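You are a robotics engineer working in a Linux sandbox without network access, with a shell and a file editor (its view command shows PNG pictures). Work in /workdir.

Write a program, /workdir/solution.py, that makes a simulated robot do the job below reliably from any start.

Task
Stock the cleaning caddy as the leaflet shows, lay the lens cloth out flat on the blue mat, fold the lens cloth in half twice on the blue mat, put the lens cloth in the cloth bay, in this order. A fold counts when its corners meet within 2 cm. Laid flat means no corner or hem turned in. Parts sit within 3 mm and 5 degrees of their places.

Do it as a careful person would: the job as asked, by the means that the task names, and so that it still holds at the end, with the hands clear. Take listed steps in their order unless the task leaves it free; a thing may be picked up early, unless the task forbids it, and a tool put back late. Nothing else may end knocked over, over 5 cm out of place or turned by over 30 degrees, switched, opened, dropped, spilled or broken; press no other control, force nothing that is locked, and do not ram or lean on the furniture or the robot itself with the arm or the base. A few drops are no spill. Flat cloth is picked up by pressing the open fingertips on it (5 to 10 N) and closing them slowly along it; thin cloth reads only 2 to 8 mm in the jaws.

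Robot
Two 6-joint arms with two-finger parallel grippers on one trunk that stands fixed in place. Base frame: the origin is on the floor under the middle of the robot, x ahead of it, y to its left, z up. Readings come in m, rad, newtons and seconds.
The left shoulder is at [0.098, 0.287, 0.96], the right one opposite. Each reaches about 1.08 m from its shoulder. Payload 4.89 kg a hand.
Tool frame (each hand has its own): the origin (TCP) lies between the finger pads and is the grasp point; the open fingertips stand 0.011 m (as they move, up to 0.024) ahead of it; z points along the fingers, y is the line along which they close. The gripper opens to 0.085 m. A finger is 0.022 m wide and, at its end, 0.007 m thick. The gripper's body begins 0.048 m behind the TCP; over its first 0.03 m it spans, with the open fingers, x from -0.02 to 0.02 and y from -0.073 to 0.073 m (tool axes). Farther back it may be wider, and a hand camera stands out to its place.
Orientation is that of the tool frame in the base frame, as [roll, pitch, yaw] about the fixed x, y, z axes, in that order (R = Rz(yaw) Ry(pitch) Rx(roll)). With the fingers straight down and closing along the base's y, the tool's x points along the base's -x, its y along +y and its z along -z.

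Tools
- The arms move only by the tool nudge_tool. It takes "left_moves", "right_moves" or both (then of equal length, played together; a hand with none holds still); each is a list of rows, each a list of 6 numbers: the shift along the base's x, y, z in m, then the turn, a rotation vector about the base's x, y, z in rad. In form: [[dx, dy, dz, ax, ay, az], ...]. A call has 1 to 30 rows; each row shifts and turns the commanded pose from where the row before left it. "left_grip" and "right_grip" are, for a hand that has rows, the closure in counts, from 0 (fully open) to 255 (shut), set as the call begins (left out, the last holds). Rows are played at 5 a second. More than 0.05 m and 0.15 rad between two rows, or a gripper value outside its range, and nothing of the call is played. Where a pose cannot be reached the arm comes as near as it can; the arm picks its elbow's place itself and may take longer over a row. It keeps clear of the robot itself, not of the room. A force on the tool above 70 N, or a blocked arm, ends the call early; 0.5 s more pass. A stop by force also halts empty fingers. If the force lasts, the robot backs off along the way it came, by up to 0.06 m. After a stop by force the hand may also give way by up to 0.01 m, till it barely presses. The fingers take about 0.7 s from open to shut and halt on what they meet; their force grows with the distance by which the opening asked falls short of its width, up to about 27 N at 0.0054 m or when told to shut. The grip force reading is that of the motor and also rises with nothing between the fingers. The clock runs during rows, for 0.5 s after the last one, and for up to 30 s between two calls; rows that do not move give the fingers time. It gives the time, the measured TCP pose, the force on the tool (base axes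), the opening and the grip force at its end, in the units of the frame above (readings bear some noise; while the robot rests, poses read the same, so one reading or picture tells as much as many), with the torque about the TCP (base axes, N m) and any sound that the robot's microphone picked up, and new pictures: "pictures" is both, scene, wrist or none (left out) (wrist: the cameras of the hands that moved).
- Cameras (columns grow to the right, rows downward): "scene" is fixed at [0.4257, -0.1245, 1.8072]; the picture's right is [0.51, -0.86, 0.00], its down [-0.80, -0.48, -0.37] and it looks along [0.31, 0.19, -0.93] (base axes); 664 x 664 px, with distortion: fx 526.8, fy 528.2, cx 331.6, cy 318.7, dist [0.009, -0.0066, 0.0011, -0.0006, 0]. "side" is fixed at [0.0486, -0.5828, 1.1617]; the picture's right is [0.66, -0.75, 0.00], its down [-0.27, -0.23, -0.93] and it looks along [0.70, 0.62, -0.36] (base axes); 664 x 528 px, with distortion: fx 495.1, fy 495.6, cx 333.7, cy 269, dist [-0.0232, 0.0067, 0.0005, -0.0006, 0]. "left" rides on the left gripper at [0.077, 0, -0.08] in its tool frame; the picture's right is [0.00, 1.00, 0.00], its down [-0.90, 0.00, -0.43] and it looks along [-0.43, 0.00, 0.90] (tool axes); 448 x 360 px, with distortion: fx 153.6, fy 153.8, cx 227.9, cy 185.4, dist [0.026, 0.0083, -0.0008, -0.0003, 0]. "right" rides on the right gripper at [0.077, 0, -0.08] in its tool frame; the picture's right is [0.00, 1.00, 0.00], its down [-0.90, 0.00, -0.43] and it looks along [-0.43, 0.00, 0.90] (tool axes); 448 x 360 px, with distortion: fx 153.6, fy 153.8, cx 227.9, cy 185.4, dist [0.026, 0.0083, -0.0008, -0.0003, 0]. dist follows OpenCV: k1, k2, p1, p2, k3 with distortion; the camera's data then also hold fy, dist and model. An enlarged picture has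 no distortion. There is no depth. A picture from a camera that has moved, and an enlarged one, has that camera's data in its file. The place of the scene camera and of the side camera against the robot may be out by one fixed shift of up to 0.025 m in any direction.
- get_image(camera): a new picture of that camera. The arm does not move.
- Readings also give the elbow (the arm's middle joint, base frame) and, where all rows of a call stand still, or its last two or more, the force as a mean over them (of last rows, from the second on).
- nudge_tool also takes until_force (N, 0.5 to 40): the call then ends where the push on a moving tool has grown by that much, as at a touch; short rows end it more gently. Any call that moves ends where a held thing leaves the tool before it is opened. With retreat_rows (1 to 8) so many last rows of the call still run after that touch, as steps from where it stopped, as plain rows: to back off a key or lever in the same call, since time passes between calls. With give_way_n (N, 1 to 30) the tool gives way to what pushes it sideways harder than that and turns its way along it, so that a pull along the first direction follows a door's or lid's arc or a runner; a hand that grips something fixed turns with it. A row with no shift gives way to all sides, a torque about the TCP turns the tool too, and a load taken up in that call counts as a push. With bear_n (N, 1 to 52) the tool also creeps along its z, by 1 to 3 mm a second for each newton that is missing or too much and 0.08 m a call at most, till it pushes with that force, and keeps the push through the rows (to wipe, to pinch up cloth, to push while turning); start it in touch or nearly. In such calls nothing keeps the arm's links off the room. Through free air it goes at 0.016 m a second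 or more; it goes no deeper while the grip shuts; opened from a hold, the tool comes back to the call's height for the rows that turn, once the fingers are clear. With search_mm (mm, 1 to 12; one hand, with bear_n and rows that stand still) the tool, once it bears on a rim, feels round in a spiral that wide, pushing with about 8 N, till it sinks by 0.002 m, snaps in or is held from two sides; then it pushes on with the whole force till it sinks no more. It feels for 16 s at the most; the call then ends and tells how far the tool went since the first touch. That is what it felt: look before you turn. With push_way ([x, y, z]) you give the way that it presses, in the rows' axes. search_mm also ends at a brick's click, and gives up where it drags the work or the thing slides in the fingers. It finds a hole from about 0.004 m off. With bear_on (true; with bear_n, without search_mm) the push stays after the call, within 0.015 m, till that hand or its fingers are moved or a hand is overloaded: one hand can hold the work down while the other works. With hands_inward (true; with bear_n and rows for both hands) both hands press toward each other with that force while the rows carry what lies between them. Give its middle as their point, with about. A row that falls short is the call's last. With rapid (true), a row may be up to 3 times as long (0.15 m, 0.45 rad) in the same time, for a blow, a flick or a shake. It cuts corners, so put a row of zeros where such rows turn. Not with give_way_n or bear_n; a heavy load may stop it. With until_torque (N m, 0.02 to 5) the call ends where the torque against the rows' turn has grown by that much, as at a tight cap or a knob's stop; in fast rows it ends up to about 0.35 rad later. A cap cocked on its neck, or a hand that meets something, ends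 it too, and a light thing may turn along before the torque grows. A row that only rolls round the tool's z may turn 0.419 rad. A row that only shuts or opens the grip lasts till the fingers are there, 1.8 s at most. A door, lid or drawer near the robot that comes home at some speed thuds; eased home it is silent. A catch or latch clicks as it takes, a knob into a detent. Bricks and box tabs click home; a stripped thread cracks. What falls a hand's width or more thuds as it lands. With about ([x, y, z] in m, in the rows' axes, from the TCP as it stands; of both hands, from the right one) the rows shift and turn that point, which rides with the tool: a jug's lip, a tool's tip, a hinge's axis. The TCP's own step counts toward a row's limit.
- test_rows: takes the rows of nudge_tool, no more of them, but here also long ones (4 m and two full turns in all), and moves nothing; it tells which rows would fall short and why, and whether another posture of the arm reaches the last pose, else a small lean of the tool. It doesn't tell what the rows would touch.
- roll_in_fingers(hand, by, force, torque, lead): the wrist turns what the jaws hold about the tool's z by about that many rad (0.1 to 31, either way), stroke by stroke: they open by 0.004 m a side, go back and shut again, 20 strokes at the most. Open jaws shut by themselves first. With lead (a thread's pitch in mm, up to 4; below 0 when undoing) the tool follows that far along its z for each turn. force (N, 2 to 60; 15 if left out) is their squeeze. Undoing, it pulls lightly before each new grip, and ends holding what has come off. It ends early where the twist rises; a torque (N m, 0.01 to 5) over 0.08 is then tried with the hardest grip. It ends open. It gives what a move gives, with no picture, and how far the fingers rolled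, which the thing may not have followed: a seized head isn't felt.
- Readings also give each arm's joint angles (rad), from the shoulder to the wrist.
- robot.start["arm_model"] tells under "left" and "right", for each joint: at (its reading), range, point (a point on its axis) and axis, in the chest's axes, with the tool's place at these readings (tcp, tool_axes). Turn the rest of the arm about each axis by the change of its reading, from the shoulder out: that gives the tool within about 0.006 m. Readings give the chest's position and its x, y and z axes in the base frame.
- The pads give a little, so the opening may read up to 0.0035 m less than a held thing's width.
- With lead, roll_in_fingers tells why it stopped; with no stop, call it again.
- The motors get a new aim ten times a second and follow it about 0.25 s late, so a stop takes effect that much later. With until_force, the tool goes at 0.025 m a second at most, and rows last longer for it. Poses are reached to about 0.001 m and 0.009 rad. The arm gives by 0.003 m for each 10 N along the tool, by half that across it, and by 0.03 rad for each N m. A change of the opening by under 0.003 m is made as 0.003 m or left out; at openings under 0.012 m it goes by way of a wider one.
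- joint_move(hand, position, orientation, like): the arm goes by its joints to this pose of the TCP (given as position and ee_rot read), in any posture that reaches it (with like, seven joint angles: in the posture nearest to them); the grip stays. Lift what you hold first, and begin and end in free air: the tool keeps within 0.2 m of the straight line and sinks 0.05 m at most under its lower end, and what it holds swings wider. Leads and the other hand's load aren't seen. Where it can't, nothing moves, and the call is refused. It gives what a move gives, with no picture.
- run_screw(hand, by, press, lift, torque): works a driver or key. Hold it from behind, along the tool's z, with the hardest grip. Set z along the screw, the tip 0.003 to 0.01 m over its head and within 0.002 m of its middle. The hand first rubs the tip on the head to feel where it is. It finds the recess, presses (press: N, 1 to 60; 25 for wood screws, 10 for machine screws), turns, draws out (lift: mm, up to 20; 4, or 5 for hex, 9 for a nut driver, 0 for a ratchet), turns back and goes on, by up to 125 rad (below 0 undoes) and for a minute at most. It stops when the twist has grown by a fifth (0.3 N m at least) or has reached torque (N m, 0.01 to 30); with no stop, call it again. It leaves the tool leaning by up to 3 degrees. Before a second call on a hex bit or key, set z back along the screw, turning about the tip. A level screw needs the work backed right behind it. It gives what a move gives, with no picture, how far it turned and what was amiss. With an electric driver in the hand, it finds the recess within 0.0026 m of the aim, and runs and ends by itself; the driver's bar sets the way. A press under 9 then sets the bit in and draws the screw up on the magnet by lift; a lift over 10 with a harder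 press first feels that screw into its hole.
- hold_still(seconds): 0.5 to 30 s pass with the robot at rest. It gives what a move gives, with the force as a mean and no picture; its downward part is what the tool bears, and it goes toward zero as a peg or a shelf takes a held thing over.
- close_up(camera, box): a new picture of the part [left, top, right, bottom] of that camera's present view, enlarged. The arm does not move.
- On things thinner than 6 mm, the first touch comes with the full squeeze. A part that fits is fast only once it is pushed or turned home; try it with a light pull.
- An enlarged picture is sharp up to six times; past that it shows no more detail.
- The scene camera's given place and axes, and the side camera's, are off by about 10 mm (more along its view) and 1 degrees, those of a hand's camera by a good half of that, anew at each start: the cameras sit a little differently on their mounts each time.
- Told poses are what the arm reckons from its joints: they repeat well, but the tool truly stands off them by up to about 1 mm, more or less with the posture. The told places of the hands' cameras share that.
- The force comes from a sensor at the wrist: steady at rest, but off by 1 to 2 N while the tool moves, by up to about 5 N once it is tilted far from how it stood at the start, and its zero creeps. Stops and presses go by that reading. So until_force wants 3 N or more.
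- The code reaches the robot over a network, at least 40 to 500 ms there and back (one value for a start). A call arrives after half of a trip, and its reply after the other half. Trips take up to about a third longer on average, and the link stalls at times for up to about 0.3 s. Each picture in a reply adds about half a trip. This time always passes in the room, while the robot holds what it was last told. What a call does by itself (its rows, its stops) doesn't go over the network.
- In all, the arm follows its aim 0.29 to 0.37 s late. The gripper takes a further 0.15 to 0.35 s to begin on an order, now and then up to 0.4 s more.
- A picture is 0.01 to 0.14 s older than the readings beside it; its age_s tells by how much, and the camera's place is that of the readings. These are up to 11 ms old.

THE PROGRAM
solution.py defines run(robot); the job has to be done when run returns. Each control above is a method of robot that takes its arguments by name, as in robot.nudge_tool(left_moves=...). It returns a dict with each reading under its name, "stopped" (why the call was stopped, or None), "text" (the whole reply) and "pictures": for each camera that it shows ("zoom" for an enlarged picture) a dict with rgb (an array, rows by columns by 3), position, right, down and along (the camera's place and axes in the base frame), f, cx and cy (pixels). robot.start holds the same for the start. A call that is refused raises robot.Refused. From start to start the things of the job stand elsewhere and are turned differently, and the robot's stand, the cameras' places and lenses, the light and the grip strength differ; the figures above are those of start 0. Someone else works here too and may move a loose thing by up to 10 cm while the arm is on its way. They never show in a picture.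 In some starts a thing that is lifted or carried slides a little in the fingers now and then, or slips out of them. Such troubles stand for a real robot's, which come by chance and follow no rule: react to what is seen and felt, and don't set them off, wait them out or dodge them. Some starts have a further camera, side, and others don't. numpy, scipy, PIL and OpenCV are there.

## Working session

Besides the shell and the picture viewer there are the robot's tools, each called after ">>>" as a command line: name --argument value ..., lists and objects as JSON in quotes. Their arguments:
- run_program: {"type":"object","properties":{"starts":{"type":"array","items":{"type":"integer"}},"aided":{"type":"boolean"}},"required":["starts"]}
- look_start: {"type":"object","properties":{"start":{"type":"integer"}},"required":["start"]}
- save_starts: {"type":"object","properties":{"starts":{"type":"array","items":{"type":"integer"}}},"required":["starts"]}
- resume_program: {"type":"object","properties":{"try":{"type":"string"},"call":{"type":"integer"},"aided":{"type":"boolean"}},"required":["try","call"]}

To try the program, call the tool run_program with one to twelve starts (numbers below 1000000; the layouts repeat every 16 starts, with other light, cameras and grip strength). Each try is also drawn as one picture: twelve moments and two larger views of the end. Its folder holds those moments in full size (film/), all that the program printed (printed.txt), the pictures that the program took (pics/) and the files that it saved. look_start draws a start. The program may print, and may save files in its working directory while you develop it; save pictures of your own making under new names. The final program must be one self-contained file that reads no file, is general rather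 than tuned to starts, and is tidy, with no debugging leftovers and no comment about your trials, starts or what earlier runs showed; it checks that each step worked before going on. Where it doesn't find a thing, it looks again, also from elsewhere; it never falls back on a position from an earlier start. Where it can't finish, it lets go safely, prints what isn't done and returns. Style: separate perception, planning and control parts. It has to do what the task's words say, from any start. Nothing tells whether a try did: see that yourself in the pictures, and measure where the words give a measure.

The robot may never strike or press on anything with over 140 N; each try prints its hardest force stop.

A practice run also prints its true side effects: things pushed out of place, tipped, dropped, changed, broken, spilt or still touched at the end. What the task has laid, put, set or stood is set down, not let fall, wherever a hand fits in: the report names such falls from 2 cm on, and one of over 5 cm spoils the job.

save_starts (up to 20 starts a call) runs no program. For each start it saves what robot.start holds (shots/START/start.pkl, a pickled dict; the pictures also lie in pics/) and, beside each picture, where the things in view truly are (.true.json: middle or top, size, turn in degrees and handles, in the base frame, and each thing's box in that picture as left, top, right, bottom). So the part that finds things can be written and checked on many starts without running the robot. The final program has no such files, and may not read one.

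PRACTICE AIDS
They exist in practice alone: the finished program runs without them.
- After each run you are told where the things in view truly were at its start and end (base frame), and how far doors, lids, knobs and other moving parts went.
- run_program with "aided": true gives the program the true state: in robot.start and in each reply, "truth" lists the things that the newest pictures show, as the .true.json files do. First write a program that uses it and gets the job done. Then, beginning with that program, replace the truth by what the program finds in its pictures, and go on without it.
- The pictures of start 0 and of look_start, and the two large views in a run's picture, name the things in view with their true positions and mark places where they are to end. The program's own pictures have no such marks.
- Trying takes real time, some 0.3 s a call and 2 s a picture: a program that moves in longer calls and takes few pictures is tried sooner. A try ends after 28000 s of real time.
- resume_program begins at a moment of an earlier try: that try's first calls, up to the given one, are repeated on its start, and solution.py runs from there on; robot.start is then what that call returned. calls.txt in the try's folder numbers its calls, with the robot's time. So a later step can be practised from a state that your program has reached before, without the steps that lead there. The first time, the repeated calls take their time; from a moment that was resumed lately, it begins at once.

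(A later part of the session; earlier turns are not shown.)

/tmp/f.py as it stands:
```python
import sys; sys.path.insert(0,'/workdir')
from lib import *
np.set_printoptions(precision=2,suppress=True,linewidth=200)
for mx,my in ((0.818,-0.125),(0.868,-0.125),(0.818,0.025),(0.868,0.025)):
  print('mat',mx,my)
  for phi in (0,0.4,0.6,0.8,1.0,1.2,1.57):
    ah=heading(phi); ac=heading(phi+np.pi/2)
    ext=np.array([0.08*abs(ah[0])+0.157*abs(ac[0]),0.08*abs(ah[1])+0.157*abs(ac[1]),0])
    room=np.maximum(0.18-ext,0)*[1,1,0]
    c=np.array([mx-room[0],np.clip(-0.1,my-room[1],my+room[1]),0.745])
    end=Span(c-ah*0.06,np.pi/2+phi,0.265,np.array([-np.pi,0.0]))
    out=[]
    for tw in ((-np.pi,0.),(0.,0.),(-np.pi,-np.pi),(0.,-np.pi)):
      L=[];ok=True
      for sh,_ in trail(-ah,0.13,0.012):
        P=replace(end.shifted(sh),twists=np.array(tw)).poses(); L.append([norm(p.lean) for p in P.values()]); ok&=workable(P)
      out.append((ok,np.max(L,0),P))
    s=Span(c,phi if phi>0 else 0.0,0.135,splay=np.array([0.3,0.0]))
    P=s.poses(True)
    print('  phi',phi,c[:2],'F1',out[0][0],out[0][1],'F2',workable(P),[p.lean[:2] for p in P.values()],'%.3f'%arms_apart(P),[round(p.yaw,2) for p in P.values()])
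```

```bash
cd /workdir && cat src/h_cloth.py src/m_arm.py src/s_control.py
```

```text
# ---------------------------------------------------------------- perception: the cloth

class Plan:
    """A view laid out on a level plane, a millimetre a cell; rows run along x and columns along y."""
    CELL = 0.001

    def __init__(self, view, middle, radius):
        steps = np.arange(-radius, radius, self.CELL)
        self.origin = middle - [radius, radius, 0]
        pixels = view.pixel(middle + np.stack(np.meshgrid(steps, steps, [0], indexing="ij"), axis=-1)[:, :, 0])
        self.rgb = view.sample(pixels) * view.shows(pixels)[..., None]

    def points(self, cells):
        return self.origin + self.CELL * np.column_stack([cells, np.zeros(len(cells))])


def yellow(rgb):
    red, green, blue = np.moveaxis(cv2.GaussianBlur(rgb, (0, 0), 1.0), -1, 0)
    return ((np.minimum(red, green) - blue) / (red + green + blue + 20) > 0.15) & (green > 0.68 * red)


def evenly(outline, step):
    """A closed outline, smoothed, counter-clockwise and with its points one step apart."""
    outline = uniform_filter1d(outline, 3, axis=0, mode="wrap")
    if np.cross(outline, np.roll(outline, -1, axis=0))[:, 2].sum() < 0:
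        outline = outline[::-1]
    closed = np.vstack([outline, outline[:1]])
    lengths = np.r_[0, np.cumsum(norm(np.diff(closed, axis=0)))]
    return np.column_stack([np.interp(np.arange(0, lengths[-1], step), lengths, c) for c in closed.T])


@dataclass
class Corner:
    """A sharp place of the cloth's outline."""
    point: np.ndarray
    inward: float       # the direction that halves it
    angle: float
    notch: float        # how sharply the outline bends in beside it, as it does where one layer lies across another
    side: int           # 1 if the notch follows it counter-clockwise round the cloth, else -1
    unfolded: np.ndarray    # the shift that would take it back over the next edge, if that is the fold of its flap

    @property
    def turned(self):
        return self.notch > 0.6


class Cloth:
    """The cloth as it shows from above: its outline, and the lines of shade that folds draw on it."""
    STEP = 0.002

    def __init__(self, plan, cells):
        self.outline = evenly(plan.points(cells), self.STEP)
        mask = cv2.fillPoly(np.zeros(plan.rgb.shape[:2], np.uint8), [cells[:, ::-1].astype(np.int32)], 1)
        self.middle = plan.points(np.argwhere(mask)).mean(axis=0)
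        self.spread = mask.sum() * plan.CELL ** 2 / CLOTH ** 2
        inner = cv2.erode(mask, np.ones((5, 5), np.uint8)).astype(np.float32)
        light = np.log(plan.rgb[..., :2].mean(axis=-1) + 10).astype(np.float32) * inner
        fine, coarse = (cv2.GaussianBlur(light, (0, 0), size) / (cv2.GaussianBlur(inner, (0, 0), size) + 1e-6) for size in (2, 12))
        self.shade = (coarse - fine) * inner
        self.folds = plan.points(np.argwhere(self.shade > 0.07))

    def bends(self, length):
        """How far the outline turns at each point, over a length to either side; above 0 at a corner, below at a notch."""
        count = round(length / self.STEP)
        before, after = self.outline - np.roll(self.outline, count, axis=0), np.roll(self.outline, -count, axis=0) - self.outline
        return wrap(bearing(after.T) - bearing(before.T))

    def at(self, index):
        return np.take(self.outline, index, axis=0, mode="wrap")

    @cached_property
    def tips(self):
        """The outline's sharp places, as indices."""
        bends = self.bends(0.01)
        return np.flatnonzero((bends > 0.8) & (bends == maximum_filter1d(bends, 11, mode="wrap")))

    def corner(self, index):
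        bends = self.bends(0.008)
        runs = {side: 1 + ((side * (self.tips - index) - 1) % len(self.outline)).min() for side in (1, -1)}
        notches = {side: -np.take(bends, index + side * np.arange(min(runs[side], 13)), mode="wrap").min() for side in runs}
        side = max(notches, key=notches.get)
        point, end = self.at(index), index - side * min(runs[-side], 75)
        across = np.cross(UP, unit(self.at(end - side * 40) - self.at(end - side * 5)))
        before, after = (unit(self.at(index + k * 5) - self.at(index + k)) for k in (-1, 1))
        return Corner(point, bearing(before + after), np.arccos(before @ after), notches[side], side,
                      2 * across * ((self.at(end - side * 5) - point) @ across))

    @cached_property
    def corners(self):
        """The four points of the outline that span the most, as indices in the outline's order."""
        hull = np.sort(cv2.convexHull(self.outline[:, :2].astype(np.float32), returnPoints=False)[:, 0])
        points = self.outline[hull]
        ways = points[None] - points[:, None]
        areas = np.cross(ways[:, :, None], ways[:, None])[..., 2]
        a, b = np.unravel_index(np.ptp(areas, axis=2).argmax(), ways.shape[:2])
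        return np.sort(hull[[a, b, areas[a, b].argmin(), areas[a, b].argmax()]])

    @cached_property
    def sides(self):
        """The outline from each of the four corners to the next."""
        ends = [*self.corners, self.corners[0] + len(self.outline)]
        return [self.at(range(a, b + 1)) for a, b in zip(ends, ends[1:])]

    def side(self, direction):
        """The side that faces a direction."""
        return max(self.sides, key=lambda side: side.mean(axis=0) @ direction)

    def bulge(self, direction):
        """How far the middle of that side stands out from the line between its corners."""
        side = self.side(direction)
        return (side[len(side) // 2] - (side[0] + side[-1]) / 2) @ direction

    @cached_property
    def size(self):
        """The short and the long side of the smallest rectangle round it."""
        return np.sort(cv2.minAreaRect(self.outline[:, :2].astype(np.float32))[1])

    @property
    def flat(self):
        return self.spread > 0.9 and len(self.folds) < 300 and min(norm(side[0] - side[-1]) for side in self.sides) > 0.275

    def folded(self, times):
        """Whether the outline is that of the cloth folded in half so many times."""
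        excess = self.size - CLOTH / np.array([2, times])
        return -0.02 < excess.min() and excess.max() < 0.026 and self.spread * CLOTH ** 2 > 0.8 * self.size.prod()

    def unmoved(self, view, point):
        """Whether another view shows the cloth's edge near a point at the same place."""
        inward = np.cross(UP, unit(np.roll(self.outline, -3, axis=0) - np.roll(self.outline, 3, axis=0)))
        near, seen = norm(self.outline - point) < 0.06, yellow(view.rgb)
        inner, outer = (np.clip(view.pixel((self.outline + offset * inward)[near]), 0, view.size - 1).astype(int) for offset in (0.012, -0.015))
        log('   unmoved %.2f %.2f'%(seen[inner[:, 1], inner[:, 0]].mean(), seen[outer[:, 1], outer[:, 0]].mean()))
        return seen[inner[:, 1], inner[:, 0]].mean() - seen[outer[:, 1], outer[:, 0]].mean() > 0.25

    def edge(self, point, direction):
        """Where the way from a point along a direction last leaves the cloth."""
        offsets = self.outline - point
        aside = abs(offsets @ np.cross(UP, direction))
        return point + direction * (offsets @ direction)[aside <= max(self.STEP, aside.min())].max()


def find_cloth(view, z):
    """The largest yellow patch that a view shows, taken to lie at a height, or None."""
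    patches = blobs(yellow(view.rgb), 150)
    if not patches:
        return None
    points = view.on_plane(patches[0], z)
    plan = Plan(view, (points.min(axis=0) + points.max(axis=0)) / 2, min(0.3, np.ptp(points, axis=0).max() / 2 + 0.02))
    patches = blobs(yellow(plan.rgb), 1500)
    return Cloth(plan, patches[0][:, ::-1]) if patches else None


def find_corners(views, z):
    """The corners of the cloth that show in both of two views, each at its own height."""
    seen = []
    for view in views:
        cloth = find_cloth(view, z)
        seen.append([cloth.corner(index) for index in cloth.tips if view.shows(view.pixel(cloth.at(index)), 10)] if cloth else [])
    corners = []
    for a, b in product(*seen):
        rays = np.column_stack([views[0].place - a.point, b.point - views[1].place])
        shares = np.linalg.lstsq(rays, b.point - a.point, rcond=None)[0]
        point = a.point + shares[0] * rays[:, 0]
        miss = norm(rays @ shares - b.point + a.point)
        if miss < 0.004 and abs(wrap(a.inward - b.inward)) < 0.5 and -0.02 < point[2] - z < 0.05:
            corners.append(replace(max(a, b, key=lambda corner: corner.notch), point=point,
                                   inward=a.inward + wrap(b.inward - a.inward) / 2, angle=(a.angle + b.angle) / 2))
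    return corners


# ---------------------------------------------------------------- planning: poses and reach

FINGERS_DOWN = np.diag([-1.0, 1.0, -1.0])


@dataclass
class Pose:
    """A hand's pose: fingers down, turned by yaw (0: closing along y, camera toward the robot), then leant."""
    position: np.ndarray
    yaw: float
    lean: np.ndarray = field(default_factory=lambda: np.zeros(3))

    @property
    def axes(self):
        return turn(self.lean) @ about_z(self.yaw) @ FINGERS_DOWN

    @property
    def tip(self):
        return self.position + TIP * self.axes[:, 2]

    def shifted(self, shift):
        return Pose(self.position + shift, self.yaw, self.lean)

    def raised(self, height):
        return self.shifted(UP * height)

    def toward(self, other, share):
        return Pose(self.position + share * (other.position - self.position),
                    self.yaw + share * (other.yaw - self.yaw), self.lean + share * (other.lean - self.lean))


def leaning(direction, angle):
    """The lean that tips the hand's body toward a direction."""
    return np.cross(UP, unit(direction)) * angle


def arm_root(hand):
    return np.array([0.06, 0.42 * SIDE[hand], 0.96])


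def arm_bearing(hand, point):
    """The direction of the arm's plane when its wrist stands over the point."""
    way = (np.asarray(point)[:2] - arm_root(hand)[:2])
    return bearing(way) + SIDE[hand] * np.arcsin(min(1.0, 0.134 / norm(way)))


def usable_yaw(hand, point, yaw):
    """The same turn of the hand, counted from the middle of the wrist's range."""
    middle = arm_bearing(hand, point)
    return middle + wrap(yaw - middle)


def wrist_joints(hand, pose):
    """The forearm's end, the two wrist joints after it, and the direction of the arm's plane."""
    fingers = pose.axes[:, 2]
    second = pose.position - 0.242 * fingers
    plane = heading(arm_bearing(hand, second))
    across = np.cross(UP, plane)
    first = second - 0.1 * unit(np.cross(fingers, across))
    return first + 0.134 * SIDE[hand] * across, first, second, plane


def stretch(hand, pose):
    """How far the arm is stretched in a pose: 1 with a straight elbow."""
    return norm(wrist_joints(hand, pose)[0] - arm_root(hand)) / (UPPER_ARM + FOREARM)


def arm_balls(hand, pose):
    """Middles and radii of balls that fill the arm from the elbow to the fingers."""
    end, first, second, plane = wrist_joints(hand, pose)
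    way = end - arm_root(hand)
    length = norm(way)
    along = min(UPPER_ARM, (UPPER_ARM ** 2 - FOREARM ** 2 + length ** 2) / (2 * length))
    elbow = arm_root(hand) + unit(way) * along + np.cross(unit(way), np.cross(UP, plane)) * np.sqrt(UPPER_ARM ** 2 - along ** 2)
    x, y, z = pose.axes.T
    links = ((elbow, end, 0.05), (end, first + 0.1 * (first - end), 0.05), (first, second + 0.2 * (second - first), 0.05),
             (second, pose.position - 0.1 * z, 0.045), (pose.position - 0.07 * z - 0.05 * y, pose.position - 0.07 * z + 0.05 * y, 0.025),
             (pose.position - 0.08 * z, pose.position - 0.08 * z + 0.08 * x, 0.03))
    return np.vstack([np.linspace(a, b, 6) for a, b, _ in links]), np.repeat([radius for _, _, radius in links], 6)


def arms_apart(poses):
    """The gap between the two arms in these poses."""
    (left, left_radii), (right, right_radii) = (arm_balls(hand, poses[hand]) for hand in HANDS)
    return (norm(left[:, None] - right) - left_radii[:, None] - right_radii).min()


def overwound(hand, pose):
    """How far a pose's yaw lies beyond the wrist's range."""
    roll = pose.yaw - bearing(wrist_joints(hand, pose)[3])
    return roll - np.clip(roll, -2.98, 2.98)


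def in_reach(hand, pose):
    return stretch(hand, pose) < 0.975 and not overwound(hand, pose)


def tips_at(hand, tip, yaw, lean=(0.0, 0.0, 0.0), level=False):
    """The pose with the shut fingertips at a point, leant back only as far as the arm's reach demands.

    With `level` the added lean keeps both fingertips at one height.
    """
    back = arm_bearing(hand, tip)
    if level:
        back += wrap(yaw - back, np.pi / 2)
    for angle in np.arange(0, 1.45, 0.02):
        pose = Pose(np.asarray(tip, float), yaw, np.asarray(lean, float) + leaning(-heading(back), angle))
        pose = pose.shifted(-TIP * pose.axes[:, 2])
        if stretch(hand, pose) < 0.975:
            break
    return pose


def tip_setback(opening):
    """How far the fingertips stand behind their shut place at this opening."""
    return 0.011 * (opening / STROKE) ** 2.7


def parked(hand):
    return Pose(np.array([0.42, 0.5 * SIDE[hand], 1.05]), 0.0)


# ---------------------------------------------------------------- control: hands and cameras

class Trouble(Exception):
    """A step that did not work and cannot be put right."""


class Body:
    """The robot's hands and cameras, with their newest readings."""

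    def __init__(self, robot):
        self.robot = robot
        self.readings = dict(robot.start)
        self.mounts = {camera: np.zeros(6) for camera in MOUNT_ERROR}
        self.first_views = {camera: self.view(camera) for camera in self.mounts}

    def note(self, reply):
        self.readings.update({key: value for key, value in reply.items() if key.startswith(HANDS)})
        return reply

    def state(self, hand):
        axes = Rotation.from_euler("xyz", self.readings[hand + "_ee_rot"]).as_matrix()
        return HandState(np.array(self.readings[hand + "_position"], float), axes, self.opening(hand))

    def pose(self, hand):
        state = self.state(hand)
        across = np.cross(-UP, state.axes[:, 2])
        lean = unit(across) * np.arctan2(norm(across), -state.axes[2, 2])
        yaw = bearing(-(turn(-lean) @ state.axes)[:, 0])
        return Pose(state.position, usable_yaw(hand, state.position, yaw), lean)

    def tip(self, hand):
        return self.pose(hand).tip

    def opening(self, hand):
        return self.readings[hand + "_opening"]

    def force(self, hand):
        return np.array(self.readings[hand + "_force"], float)

    def view(self, camera, point=None, radius=None):
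        """A new picture; with a point, an enlarged one of what lies within the radius round it."""
        hand = self.state(camera) if camera in HANDS else None
        if point is None:
            picture = self.robot.get_image(camera=camera)["pictures"][camera]
        else:
            first = self.first_views[camera]
            if hand:
                point = first.hand.position + first.hand.axes @ hand.axes.T @ (point - hand.position)
            picture = self.robot.close_up(camera=camera, box=first.box(point, radius))["pictures"]["zoom"]
        return View(picture, self.mounts[camera], hand)

    def play(self, rows, openings=None, **options):
        """Play rows for one hand or both; gives the reason if they were stopped."""
        grips = {hand + "_grip": int(np.clip(round(255 * (1 - opening / STROKE)), 0, 255))
                 for hand, opening in (openings or {}).items()}
        for first in range(0, max(map(len, rows.values())), 30):
            moves = {hand + "_moves": np.asarray(part[first:first + 30], float).tolist() for hand, part in rows.items()}
            reply = self.note(self.robot.nudge_tool(**moves, **grips, **options))
            if reply["stopped"]:
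                return reply["stopped"]
        return None

    def rows_for(self, ways, step, spin):
        """Rows that take each hand through its list of poses, the hands in time with each other."""
        rows = {hand: [] for hand in ways}
        now = {hand: self.pose(hand) for hand in ways}
        for poses in zip(*ways.values()):
            goal = dict(zip(ways, poses))
            count = int(max(max(norm(goal[h].position - now[h].position) / step,
                                np.hypot(goal[h].yaw - now[h].yaw, norm(goal[h].lean - now[h].lean)) / spin)
                            for h in ways)) + 1
            for hand in ways:
                between = [now[hand].toward(goal[hand], k / count) for k in range(count + 1)]
                rows[hand] += [np.r_[b.position - a.position, Rotation.from_matrix(b.axes @ a.axes.T).as_rotvec()]
                               for a, b in zip(between, between[1:])]
            now = goal
        return rows

    def move(self, ways, openings=None, step=0.045, spin=0.14, rest=0, **options):
        """Take the hands through their poses; gives the reason if they did not get there."""
        rows = self.rows_for(ways, step, spin)
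        stopped = self.play({hand: part + [np.zeros(6)] * rest for hand, part in rows.items()}, openings, **options)
        if not stopped and any(norm(self.pose(hand).position - ways[hand][-1].position) > 0.015 for hand in ways):
            return "the arm fell short"
        return stopped

    def shift(self, shifts, count, openings=None, **options):
        rows = {hand: [np.r_[np.asarray(shift, float) / count, 0, 0, 0]] * count for hand, shift in shifts.items()}
        return self.play(rows, openings, **options)

    def stay(self, hands, count=1, openings=None, **options):
        return self.shift({hand: np.zeros(3) for hand in hands}, count, openings, **options)

    def jaws(self, openings):
        return self.stay(openings, 1, openings)

    def park(self, hands=HANDS):
        """Up, and back to where the arms hide nothing from the scene camera."""
        ways = {}
        for hand in hands:
            now = self.pose(hand)
            ways[hand] = [tips_at(hand, at(now.tip, max(now.tip[2], 0.93)), now.yaw, now.lean), parked(hand)]
        return self.move(ways)
```

```bash
cd /workdir && ls runs | sed 's/_start.*//' | uniq -c | tr '\n' ' '; echo; for f in 3 4 5 6 7 8 9 10 11; do echo "#### e$f"; cat dev/e$f.py | cut -c1-220; done | head -230
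```

```text
      1 002       1 003       1 004       2 005       1 006       1 007       6 008       9 009       4 010       1 011       8 012       6 013       8 014       6 015       1 016       1 017       1 018       1 019       1 020       1 021       9 022      12 023      12 024      12 025      12 026      12 027      12 028      12 029      12 030      12 031 
#### e3
import os
def run(robot):
    b=Bot(robot); cl(b); print(os.getcwd(), list(robot.start['pictures']))
    A=np.array(b.truth['lens cloth']['own_corners'][0])
    P=A+[0.003,0.003,0]
    b.go('right',[0.55,-0.45,1.0])
    b.go('left',[P[0],P[1],0.92],down(-0.8),grip=counts(0.025))
    b.go('left',[P[0],P[1],0.79],pictures='wrist'); b.st('left')
    pinch(b,['left'])
    b.zoom('left',[150,170,300,290])
    b.rel('left',[0,0,0.06],step=0.01); b.st('left'); 
    b.zoom('left',[150,170,300,290])
    cams=[c for c in ('scene','side') if c in robot.start['pictures']]
    look(b,'a',b.pos('left')-[0,0,0.02],0.06,cams); cl(b)
    b.go('left',[0.85,0.25,1.05],step=0.02); b.st('left')
    b.go('left',[0.75,0.1,1.2],step=0.02); b.st('left')
    look(b,'b',[0.75,0.1,1.0],0.25,cams); cl(b)
#### e4
def run(robot):
    b=Bot(robot); cl(b)
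    B=np.array(b.truth['lens cloth']['own_corners'][1])
    P=B+[-0.012,0.0,0]
    b.go('right',[0.55,-0.45,1.0])
    b.go('left',[P[0],P[1],0.92],down(0),grip=counts(0.03))
    b.go('left',[P[0],P[1],0.79]); b.st('left')
    b.zoom('left',[150,130,300,250])
    pinch(b,['left'])
    b.zoom('left',[150,170,300,290])
    b.rel('left',[0,0,0.06],step=0.01); b.st('left'); 
    look(b,'a',b.pos('left')-[0,0,0.02],0.08,['side']); cl(b)
    b.go('left',[0.85,0.2,1.05],step=0.02); b.st('left')
    b.go('left',[0.75,0.15,1.22],step=0.02); b.st('left')
    b.go('left',[0.72,0.0,1.22],step=0.02,hold=5); b.st('left')
    for i,y in enumerate((0,0.8,1.6,-0.8,-1.6)):
        b.go('left',R=down(y),hold=5)
        look(b,f'b{i}',[0.72,0.0,1.0],0.25,['side']); cl(b)
#### e5
def run(robot):
    b=Bot(robot); cl(b)
    A=own(b)[0]
    P=A+[-0.02,-0.025,0]
    b.go('right',[0.55,-0.35,1.0])
    b.go('left',[P[0],P[1],0.92],down(-0.8),grip=counts(0.05))
    b.go('left',[P[0],P[1],0.79]); b.st('left')
    pinch(b,['left'])
    b.grip('left',255); b.st('left')
    b.rel('left',[0,0,0.06],step=0.01); b.st('left'); 
    look(b,'a',b.pos('left')-[0,0,0.02],0.06,['side']); cl(b)
    b.go('left',[0.85,0.25,1.05],down(-0.3,0.5),step=0.02); b.st('left')
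    H=np.array([0.75,0.0,1.22]); b.go('left',H,down(radial('left',H),1.0),step=0.03,hold=8); b.st('left')
    look(b,'b',[0.75,0.0,1.05],0.25,['side']); cl(b)
    C=own(b); T=C[np.argmin(C[:,2])]; R=down(radial('right',T),1.5); print(T,ik('right',T,R))
    b.go('right',T+[0,0,0.015]-0.12*R[:,2],R,grip=0,pictures='wrist'); T=own(b)[np.argmin(C[:,2])]
    b.go('right',T+[0,0,0.015]+0.003*R[:,2],R,step=0.02,pictures='wrist'); b.st('right'); cl(b)
    b.grip('right',255,pictures='wrist'); b.st('right')
    look(b,'c',b.pos('right'),0.08,['side']); cl(b)
    p=b.pos('right')
    b.path({'left':[([0.75,0.1,1.15],None)],'right':[([0.75,-0.05,1.12],None)]},step=0.02)
    b.grip('left',0); b.path({'left':[([0.62,0.3,1.15],None)],'right':[([0.75,-0.05,1.25],None)]},step=0.02,hold=8); b.st('right')
    look(b,'d',[0.75,-0.05,1.05],0.25,['side']); cl(b)
#### e6
def run(robot):
    b=Bot(robot); D={'start':robot.start}; t0=time.time()
    b.path({'left':[([0.42,0.55,1.05],down(0))],'right':[([0.42,-0.55,1.05],down(0))]})
    S=D['scene']=b.pic('scene'); T=dict(b.truth); D['truth']=T
    M=np.array(T['blue mat']['top']); C=np.array(T['cleaning caddy']['centre'])
    D['z_mat']=b.zoom('scene',boxat(S,M,0.30))
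    D['z_items']=b.zoom('scene',boxat(S,M+[-0.02,0.40,0],0.30))
    D['z_caddy']=b.zoom('scene',boxat(S,C,0.22))
    D['z_cloth']=b.zoom('scene',boxat(S,T['lens cloth']['centre'],0.18))
    D['views']=[]
    for k,(dx,dy,z,yaw) in enumerate([(-0.12,0.22,1.0,-1.4),(-0.1,0.17,0.96,0),(-0.1,0.14,0.96,1.4)]):
        r=b.path({'left':[(M*[1,1,0]+[dx,dy,z],down(yaw))],'right':[(M*[1,1,0]+[dx,-dy,z],down(-yaw))]},pictures='wrist',hold=1)
        for h in ('left','right'):
            D['views'].append((h,b.pos(h),b.R(h),r['pictures'][h])); b.st(h)
    a=np.radians(T['cleaning caddy']['yaw']); H=C+rv([0,0,a])@[0,0.095,0]; H[2]=0.88; H[0]-=0.0
    I=np.array(T['rinse bottle']['centre']); I[2]=0.90
    r=b.path({'left':[(I,down(0))],'right':[(H,down(0))]},pictures='wrist',hold=1)
    for h in ('left','right'):
        D['near_'+h]=(b.pos(h),b.R(h),r['pictures'][h],b.zoom(h,[128,60,328,220]))
    D['truth_end']=dict(b.truth)
    pickle.dump(D,open('data.pkl','wb')); print('real',t0,time.time())
#### e7
def run(robot):
    b=Bot(robot); v=variant()
    if v<6: hangB(b)
    if v in (0,1):
        y=[0.3,1.6][v]
        b.path({'right':[([0.5,-0.1,1.2],down(y,0.6,0.3)),([0.5,-0.1,0.80],None)]},hold=2)
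        b.path({'right':[([0.62,-0.1,0.78],None),([0.98,-0.1,0.775],None)]},step=0.025)
    if v==2:
        b.path({'right':[([0.93,-0.1,1.14],down(0.3,1.0))]},hold=3)
        b.path({'right':[([0.85,-0.1,1.02],None),([0.58,-0.1,0.78],down(0.3,0.3))]},step=0.03)
    if v==3:
        b.path({'right':[([0.6,-0.1,1.16],down(0.3,1.0))]},hold=3)
        b.nudge(right_moves=[[0.12,0,0.0,0,0,0],[0.13,0,0,0,0,0],[0,0,-0.06,0,0,0],[-0.09,0,-0.11,0,0.2,0],[-0.09,0,-0.11,0,0.2,0],[-0.08,0,-0.09,0,0.2,0]],rapid=True)
    if v in (4,5):
        C=own(b); k=[0,2][v-4]; T=C[k]; R=down(radial('left',T),1.5)
        b.go('left',T+[0,0,0.012]-0.12*R[:,2],R,grip=counts(0.04),pictures='wrist'); T=own(b)[k]
        b.go('left',T+[0,0,0.012]-0.005*R[:,2],R,step=0.03,pictures='wrist'); b.grip('left',255); b.st('left')
        def both(x,z,t,w=0.135): return {'left':[([x,-0.075+w,z],down(-0.3,t))],'right':[([x,-0.075-w,z],down(0.3,t))]}
        b.path(both(0.8,1.12,1.0),step=0.03,hold=3); look(b,'h',[0.8,-0.075,1.0],0.25,[c for c in ('scene','side') if c in robot.start['pictures']]); cl(b)
        b.path(both(0.93,1.05,1.0),step=0.03,hold=3)
        b.path(both(0.65,0.78,0.6),step=0.03,hold=1)
        b.grip('left',0)
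    if v>=6:
        A=own(b)[0]; d=np.array([-0.707,-0.707,0]); P=A+d*[0.011,0.016,0.011][v-6]
        b.path({'right':[([0.55,-0.35,1.0],None)],'left':[([P[0],P[1],0.92],down(0.785))]},grip={'left':counts(0.055)})
        b.go('left',[P[0],P[1],[0.772,0.772,0.767][v-6]],step=0.03); b.zoom('left',[150,140,300,260])
        for w in (0.04,0.028,0.015,0): b.grip('left',counts(w))
        b.zoom('left',[150,140,300,260]); b.st('left')
        H=np.array([0.75,0.0,1.22])
        b.path({'left':[([0.87,0.3,1.0],down(0.3,0.4)),(H,down(radial('left',H),1.0))]},step=0.035,hold=5); refresh(b); cl(b); b.st('left')
        return
    b.grip('right',0); b.path({h:[(b.pos(h)+[0,0,0.1],None)] for h in SIGN}); park(b); top(b,'top')
#### e8
def run(robot):
    b=Bot(robot); v=variant(); c=-0.075
    A,B=own(b)[:2]; P=A+np.array([-0.707,-0.707,0])*0.011
    b.path({'right':[([0.6,-0.2,1.0],None)],'left':[([P[0],P[1],0.92],down(0.785))]},grip={'left':counts(0.055)})
    b.go('left',[P[0],P[1],0.772],step=0.03)
    for w in (0.035,0.015,0): b.grip('left',counts(w))
    b.st('left')
    yr=pinch_at(b,'right',B+[[-0.015,-0.005,0],[-0.02,0.005,0]][v%2],np.pi/2+0.7,w=[0.05,0.06][v%2],z=0.74)
    liftlay(b,{'left':0.785-np.pi*0,'right':yr},0.25,c)
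    park(b); top(b,'top1')
    # second round: the far corners
    C=own(b); far=C[np.argsort(-C[:,0])[:2]]; far=far[np.argsort(-far[:,1])]; M=C.mean(0); ys={}
    for h,p in zip(('left','right'),far):
        d=(M-p)/np.linalg.norm(M-p)
        ys[h]=pinch_at(b,h,p+d*[0.02,0.03,0.04][v//2%3],0,w=[0.03,0.04,0.05][v//2%3])
    liftlay(b,ys,0.24,c)
    park(b); top(b,'top2')
#### e9
def run(robot):
    b=Bot(robot); h='right'; 
    def trial(tag,P,az,w,force=7,pic=False):
        yaw=radial(h,P)+wrap(az-np.pi/2-radial(h,P),np.pi/2); R=down(yaw)
        b.path({h:[([P[0],P[1],0.80],R),([P[0],P[1],0.769],R)]},grip={h:counts(w)})
        t0=b.last['clock']
        b.nudge(right_moves=[[0]*6]*2,bear_n=force); t1=b.last['clock']; z=b.pos(h)[2]; f=b.F(h)[2]
        b.nudge(right_moves=[[0]*6]*1,bear_n=force,right_grip=255); t2=b.last['clock']
        s=f"{tag} w {w} z {z:.4f} F {f} t {t1-t0:.1f} {t2-t1:.1f} op {b.op(h)} ff {b.last['right_finger_force']}"
        if b.last['right_finger_force']<20:
            b.grip(h,255); s+=f" again: {b.op(h)} {b.last['right_finger_force']} t {b.last['clock']-t2:.1f}"
        if b.last['right_finger_force']<20:
            b.grip(h,254); b.grip(h,255); s+=f" 254: {b.op(h)} {b.last['right_finger_force']} t {b.last['clock']-t2:.1f}"
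        b.rel(h,[0,0,0.035],step=0.02); z=b.zoom(h,[170,190,290,285]); save(tag,z)
        print(s,'lifted op',b.op(h),b.last['right_finger_force'],'top',b.truth['lens cloth']['top_z'])
        b.rel(h,[0,0,-0.032],step=0.02); b.grip(h,counts(0.04)); b.rel(h,[0,0,0.04])
    b.go(h,[0.7,-0.15,0.9]); b.pic(h)
    trial('a',[0.78,-0.05],0,0.016)
    trial('b',[0.76,-0.02],np.pi/2,0.022)
    trial('c',[0.80,-0.10],0.8,0.028)
    trial('d',[0.75,-0.12],0,0.022,force=4)
    for i,(w,ins) in enumerate([(0.022,0.008),(0.03,0.005),(0.03,0.012)]):
        b.pic(h); C=own(b); e=C[0]-C[1]; e/=np.linalg.norm(e); n=C[2]-C[1]; n/=np.linalg.norm(n)
        trial('efg'[i],C[1]+e*(w/2+0.007)+n*ins,np.arctan2(e[1],e[0]),w); cl(b)
#### e10
def run(robot):
    b=Bot(robot); v=variant(); M=np.array(b.truth['blue mat']['top']); c=M[1]
    round1(b,M); park(b); top(b,'top1')
    style,w,press=[('par',.045,1),('par',.045,0),('perp',.045,1),('perp',.045,0),('diag',.04,1),('tip',.045,1),('par',.036,1),('par',.055,1)][v%8]
    C=own(b); near=C[np.argsort(C[:,0])[:2]]; near=near[np.argsort(-near[:,1])]; G={}; out={}
    e0=unit((near[1]-near[0])*[1,1,0]); n=np.cross(UP,e0)
    for h,p in zip(('left','right'),near):
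        e=e0*SIGN[h]; d=unit(e+n); a=w/2+0.010
        P,cz,o={'par':(p+n*a+e*0.012,az(n),-n),'perp':(p+e*a+n*0.010,az(e),-e),'diag':(p+d*0.034,az(d)+np.pi/2,-d),'tip':(p+d*(a+0.008),az(d),-d)}[style]
        y=yawfor(h,P,cz)
        if style=='par': y=-SIGN[h]*np.pi/2+wrap(y-np.pi/2,np.pi/2)
        G[h]=(P,y); out[h]=o
    pinch2(b,G,w); turn=wrap(az(tip(b,'left')-tip(b,'right'))-np.pi/2); yaws={h:G[h][1]-turn for h in G}
    sep=np.linalg.norm(tip(b,'left')-tip(b,'right'))-0.004
    carry(b,yaws,sep,c,[(0.70,0.82),(0.85,1.08)],step=0.035); sep=taut(b)-0.006; side(b,'s2')
    xe=M[0]-0.13; x0=M[0]+0.17
    carry(b,yaws,sep,c,[(x0,1.06),(x0-0.03,1.01),(xe+0.08,0.79),(xe,0.755),(xe,0.747)],step=0.03); side(b,'s3',rad=0.2)
    if press:
        both(b,2,bear_n=4); both(b,2,bear_n=4,left_grip=counts(w),right_grip=counts(w))
        b.nudge(**{h+'_moves':[[*(rv([0,0,-turn])@out[h]*w/2/4),0,0,0]]*4 for h in SIGN},bear_n=3)
    else: both(b,2,left_grip=counts(w),right_grip=counts(w))
    b.path({h:[tp(h,tip(b,h)+[0,0,0.1],yaws[h])] for h in SIGN})
    park(b); top(b,'top2')
#### e11
def run(robot):
    b=Bot(robot); v=variant(); M=np.array(b.truth['blue mat']['top']); c=M[1]
    round1(b,M); b.go('left',[0.42,0.5,1.05],down(0)); h='right'; Z=[[0]*6]
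    def trial(tag,P,a,w,force,mode):
        y=yawfor(h,P,a)
        b.path({h:[tp(h,[*P[:2],0.80],y),tp(h,[*P[:2],0.748],y)]},grip={h:counts(w)})
        t0=b.last['clock']
        if mode=='one': b.rel(h,[0,0,-0.03],step=0.005,until_force=3)
        else: b.nudge(right_moves=Z*2,bear_n=force)
        t1=b.last['clock']; z=b.pos(h)[2]; f=b.F(h)[2]
        if mode in('one','two'): b.nudge(right_moves=Z*2,bear_n=force,right_grip=255)
        elif mode=='steps':
            for u in list(np.arange(w-0.01,0.011,-0.01))+[0]: b.nudge(right_moves=Z,bear_n=force,right_grip=counts(u))
        elif mode=='plain': b.grip(h,255)
        t2=b.last['clock']
        s=f"{tag} {mode} w {w} f {force} az {a:.1f} z {z:.4f} F {f} t {t1-t0:.1f} {t2-t1:.1f} -> z {b.pos(h)[2]:.4f} F {b.F(h)[2]} op {b.op(h)} ff {ff(b,h)}"
        save(tag+'a',b.zoom(h,[150,170,310,295]))
        b.rel(h,[0,0,0.04],step=0.02); save(tag+'b',b.zoom(h,[150,170,310,295]))
        print(s,'| lifted op',b.op(h),ff(b,h),'top',b.truth['lens cloth']['top_z'])
        b.rel(h,[0,0,-0.038],step=0.02); b.nudge(right_moves=Z,bear_n=4); b.nudge(right_moves=Z*2,bear_n=4,right_grip=counts(w)); b.rel(h,[0,0,0.04])
    mode,force=[('one',7),('two',7),('steps',7),('plain',7),('two',10),('two',4)][v%6]
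    pts=[(0.74,c),(0.78,c+0.04),(0.78,c-0.05),(0.84,c),(0.74,c-0.03),(0.8,c)]
    for i,w in enumerate([0.035,0.045,0.055,0.07,0.045,0.085]):
        trial('t%d'%i,pts[i],[0,0,0,0,np.pi/2,np.pi/2][i],w,force,mode)
    park(b); top(b,'top')
```

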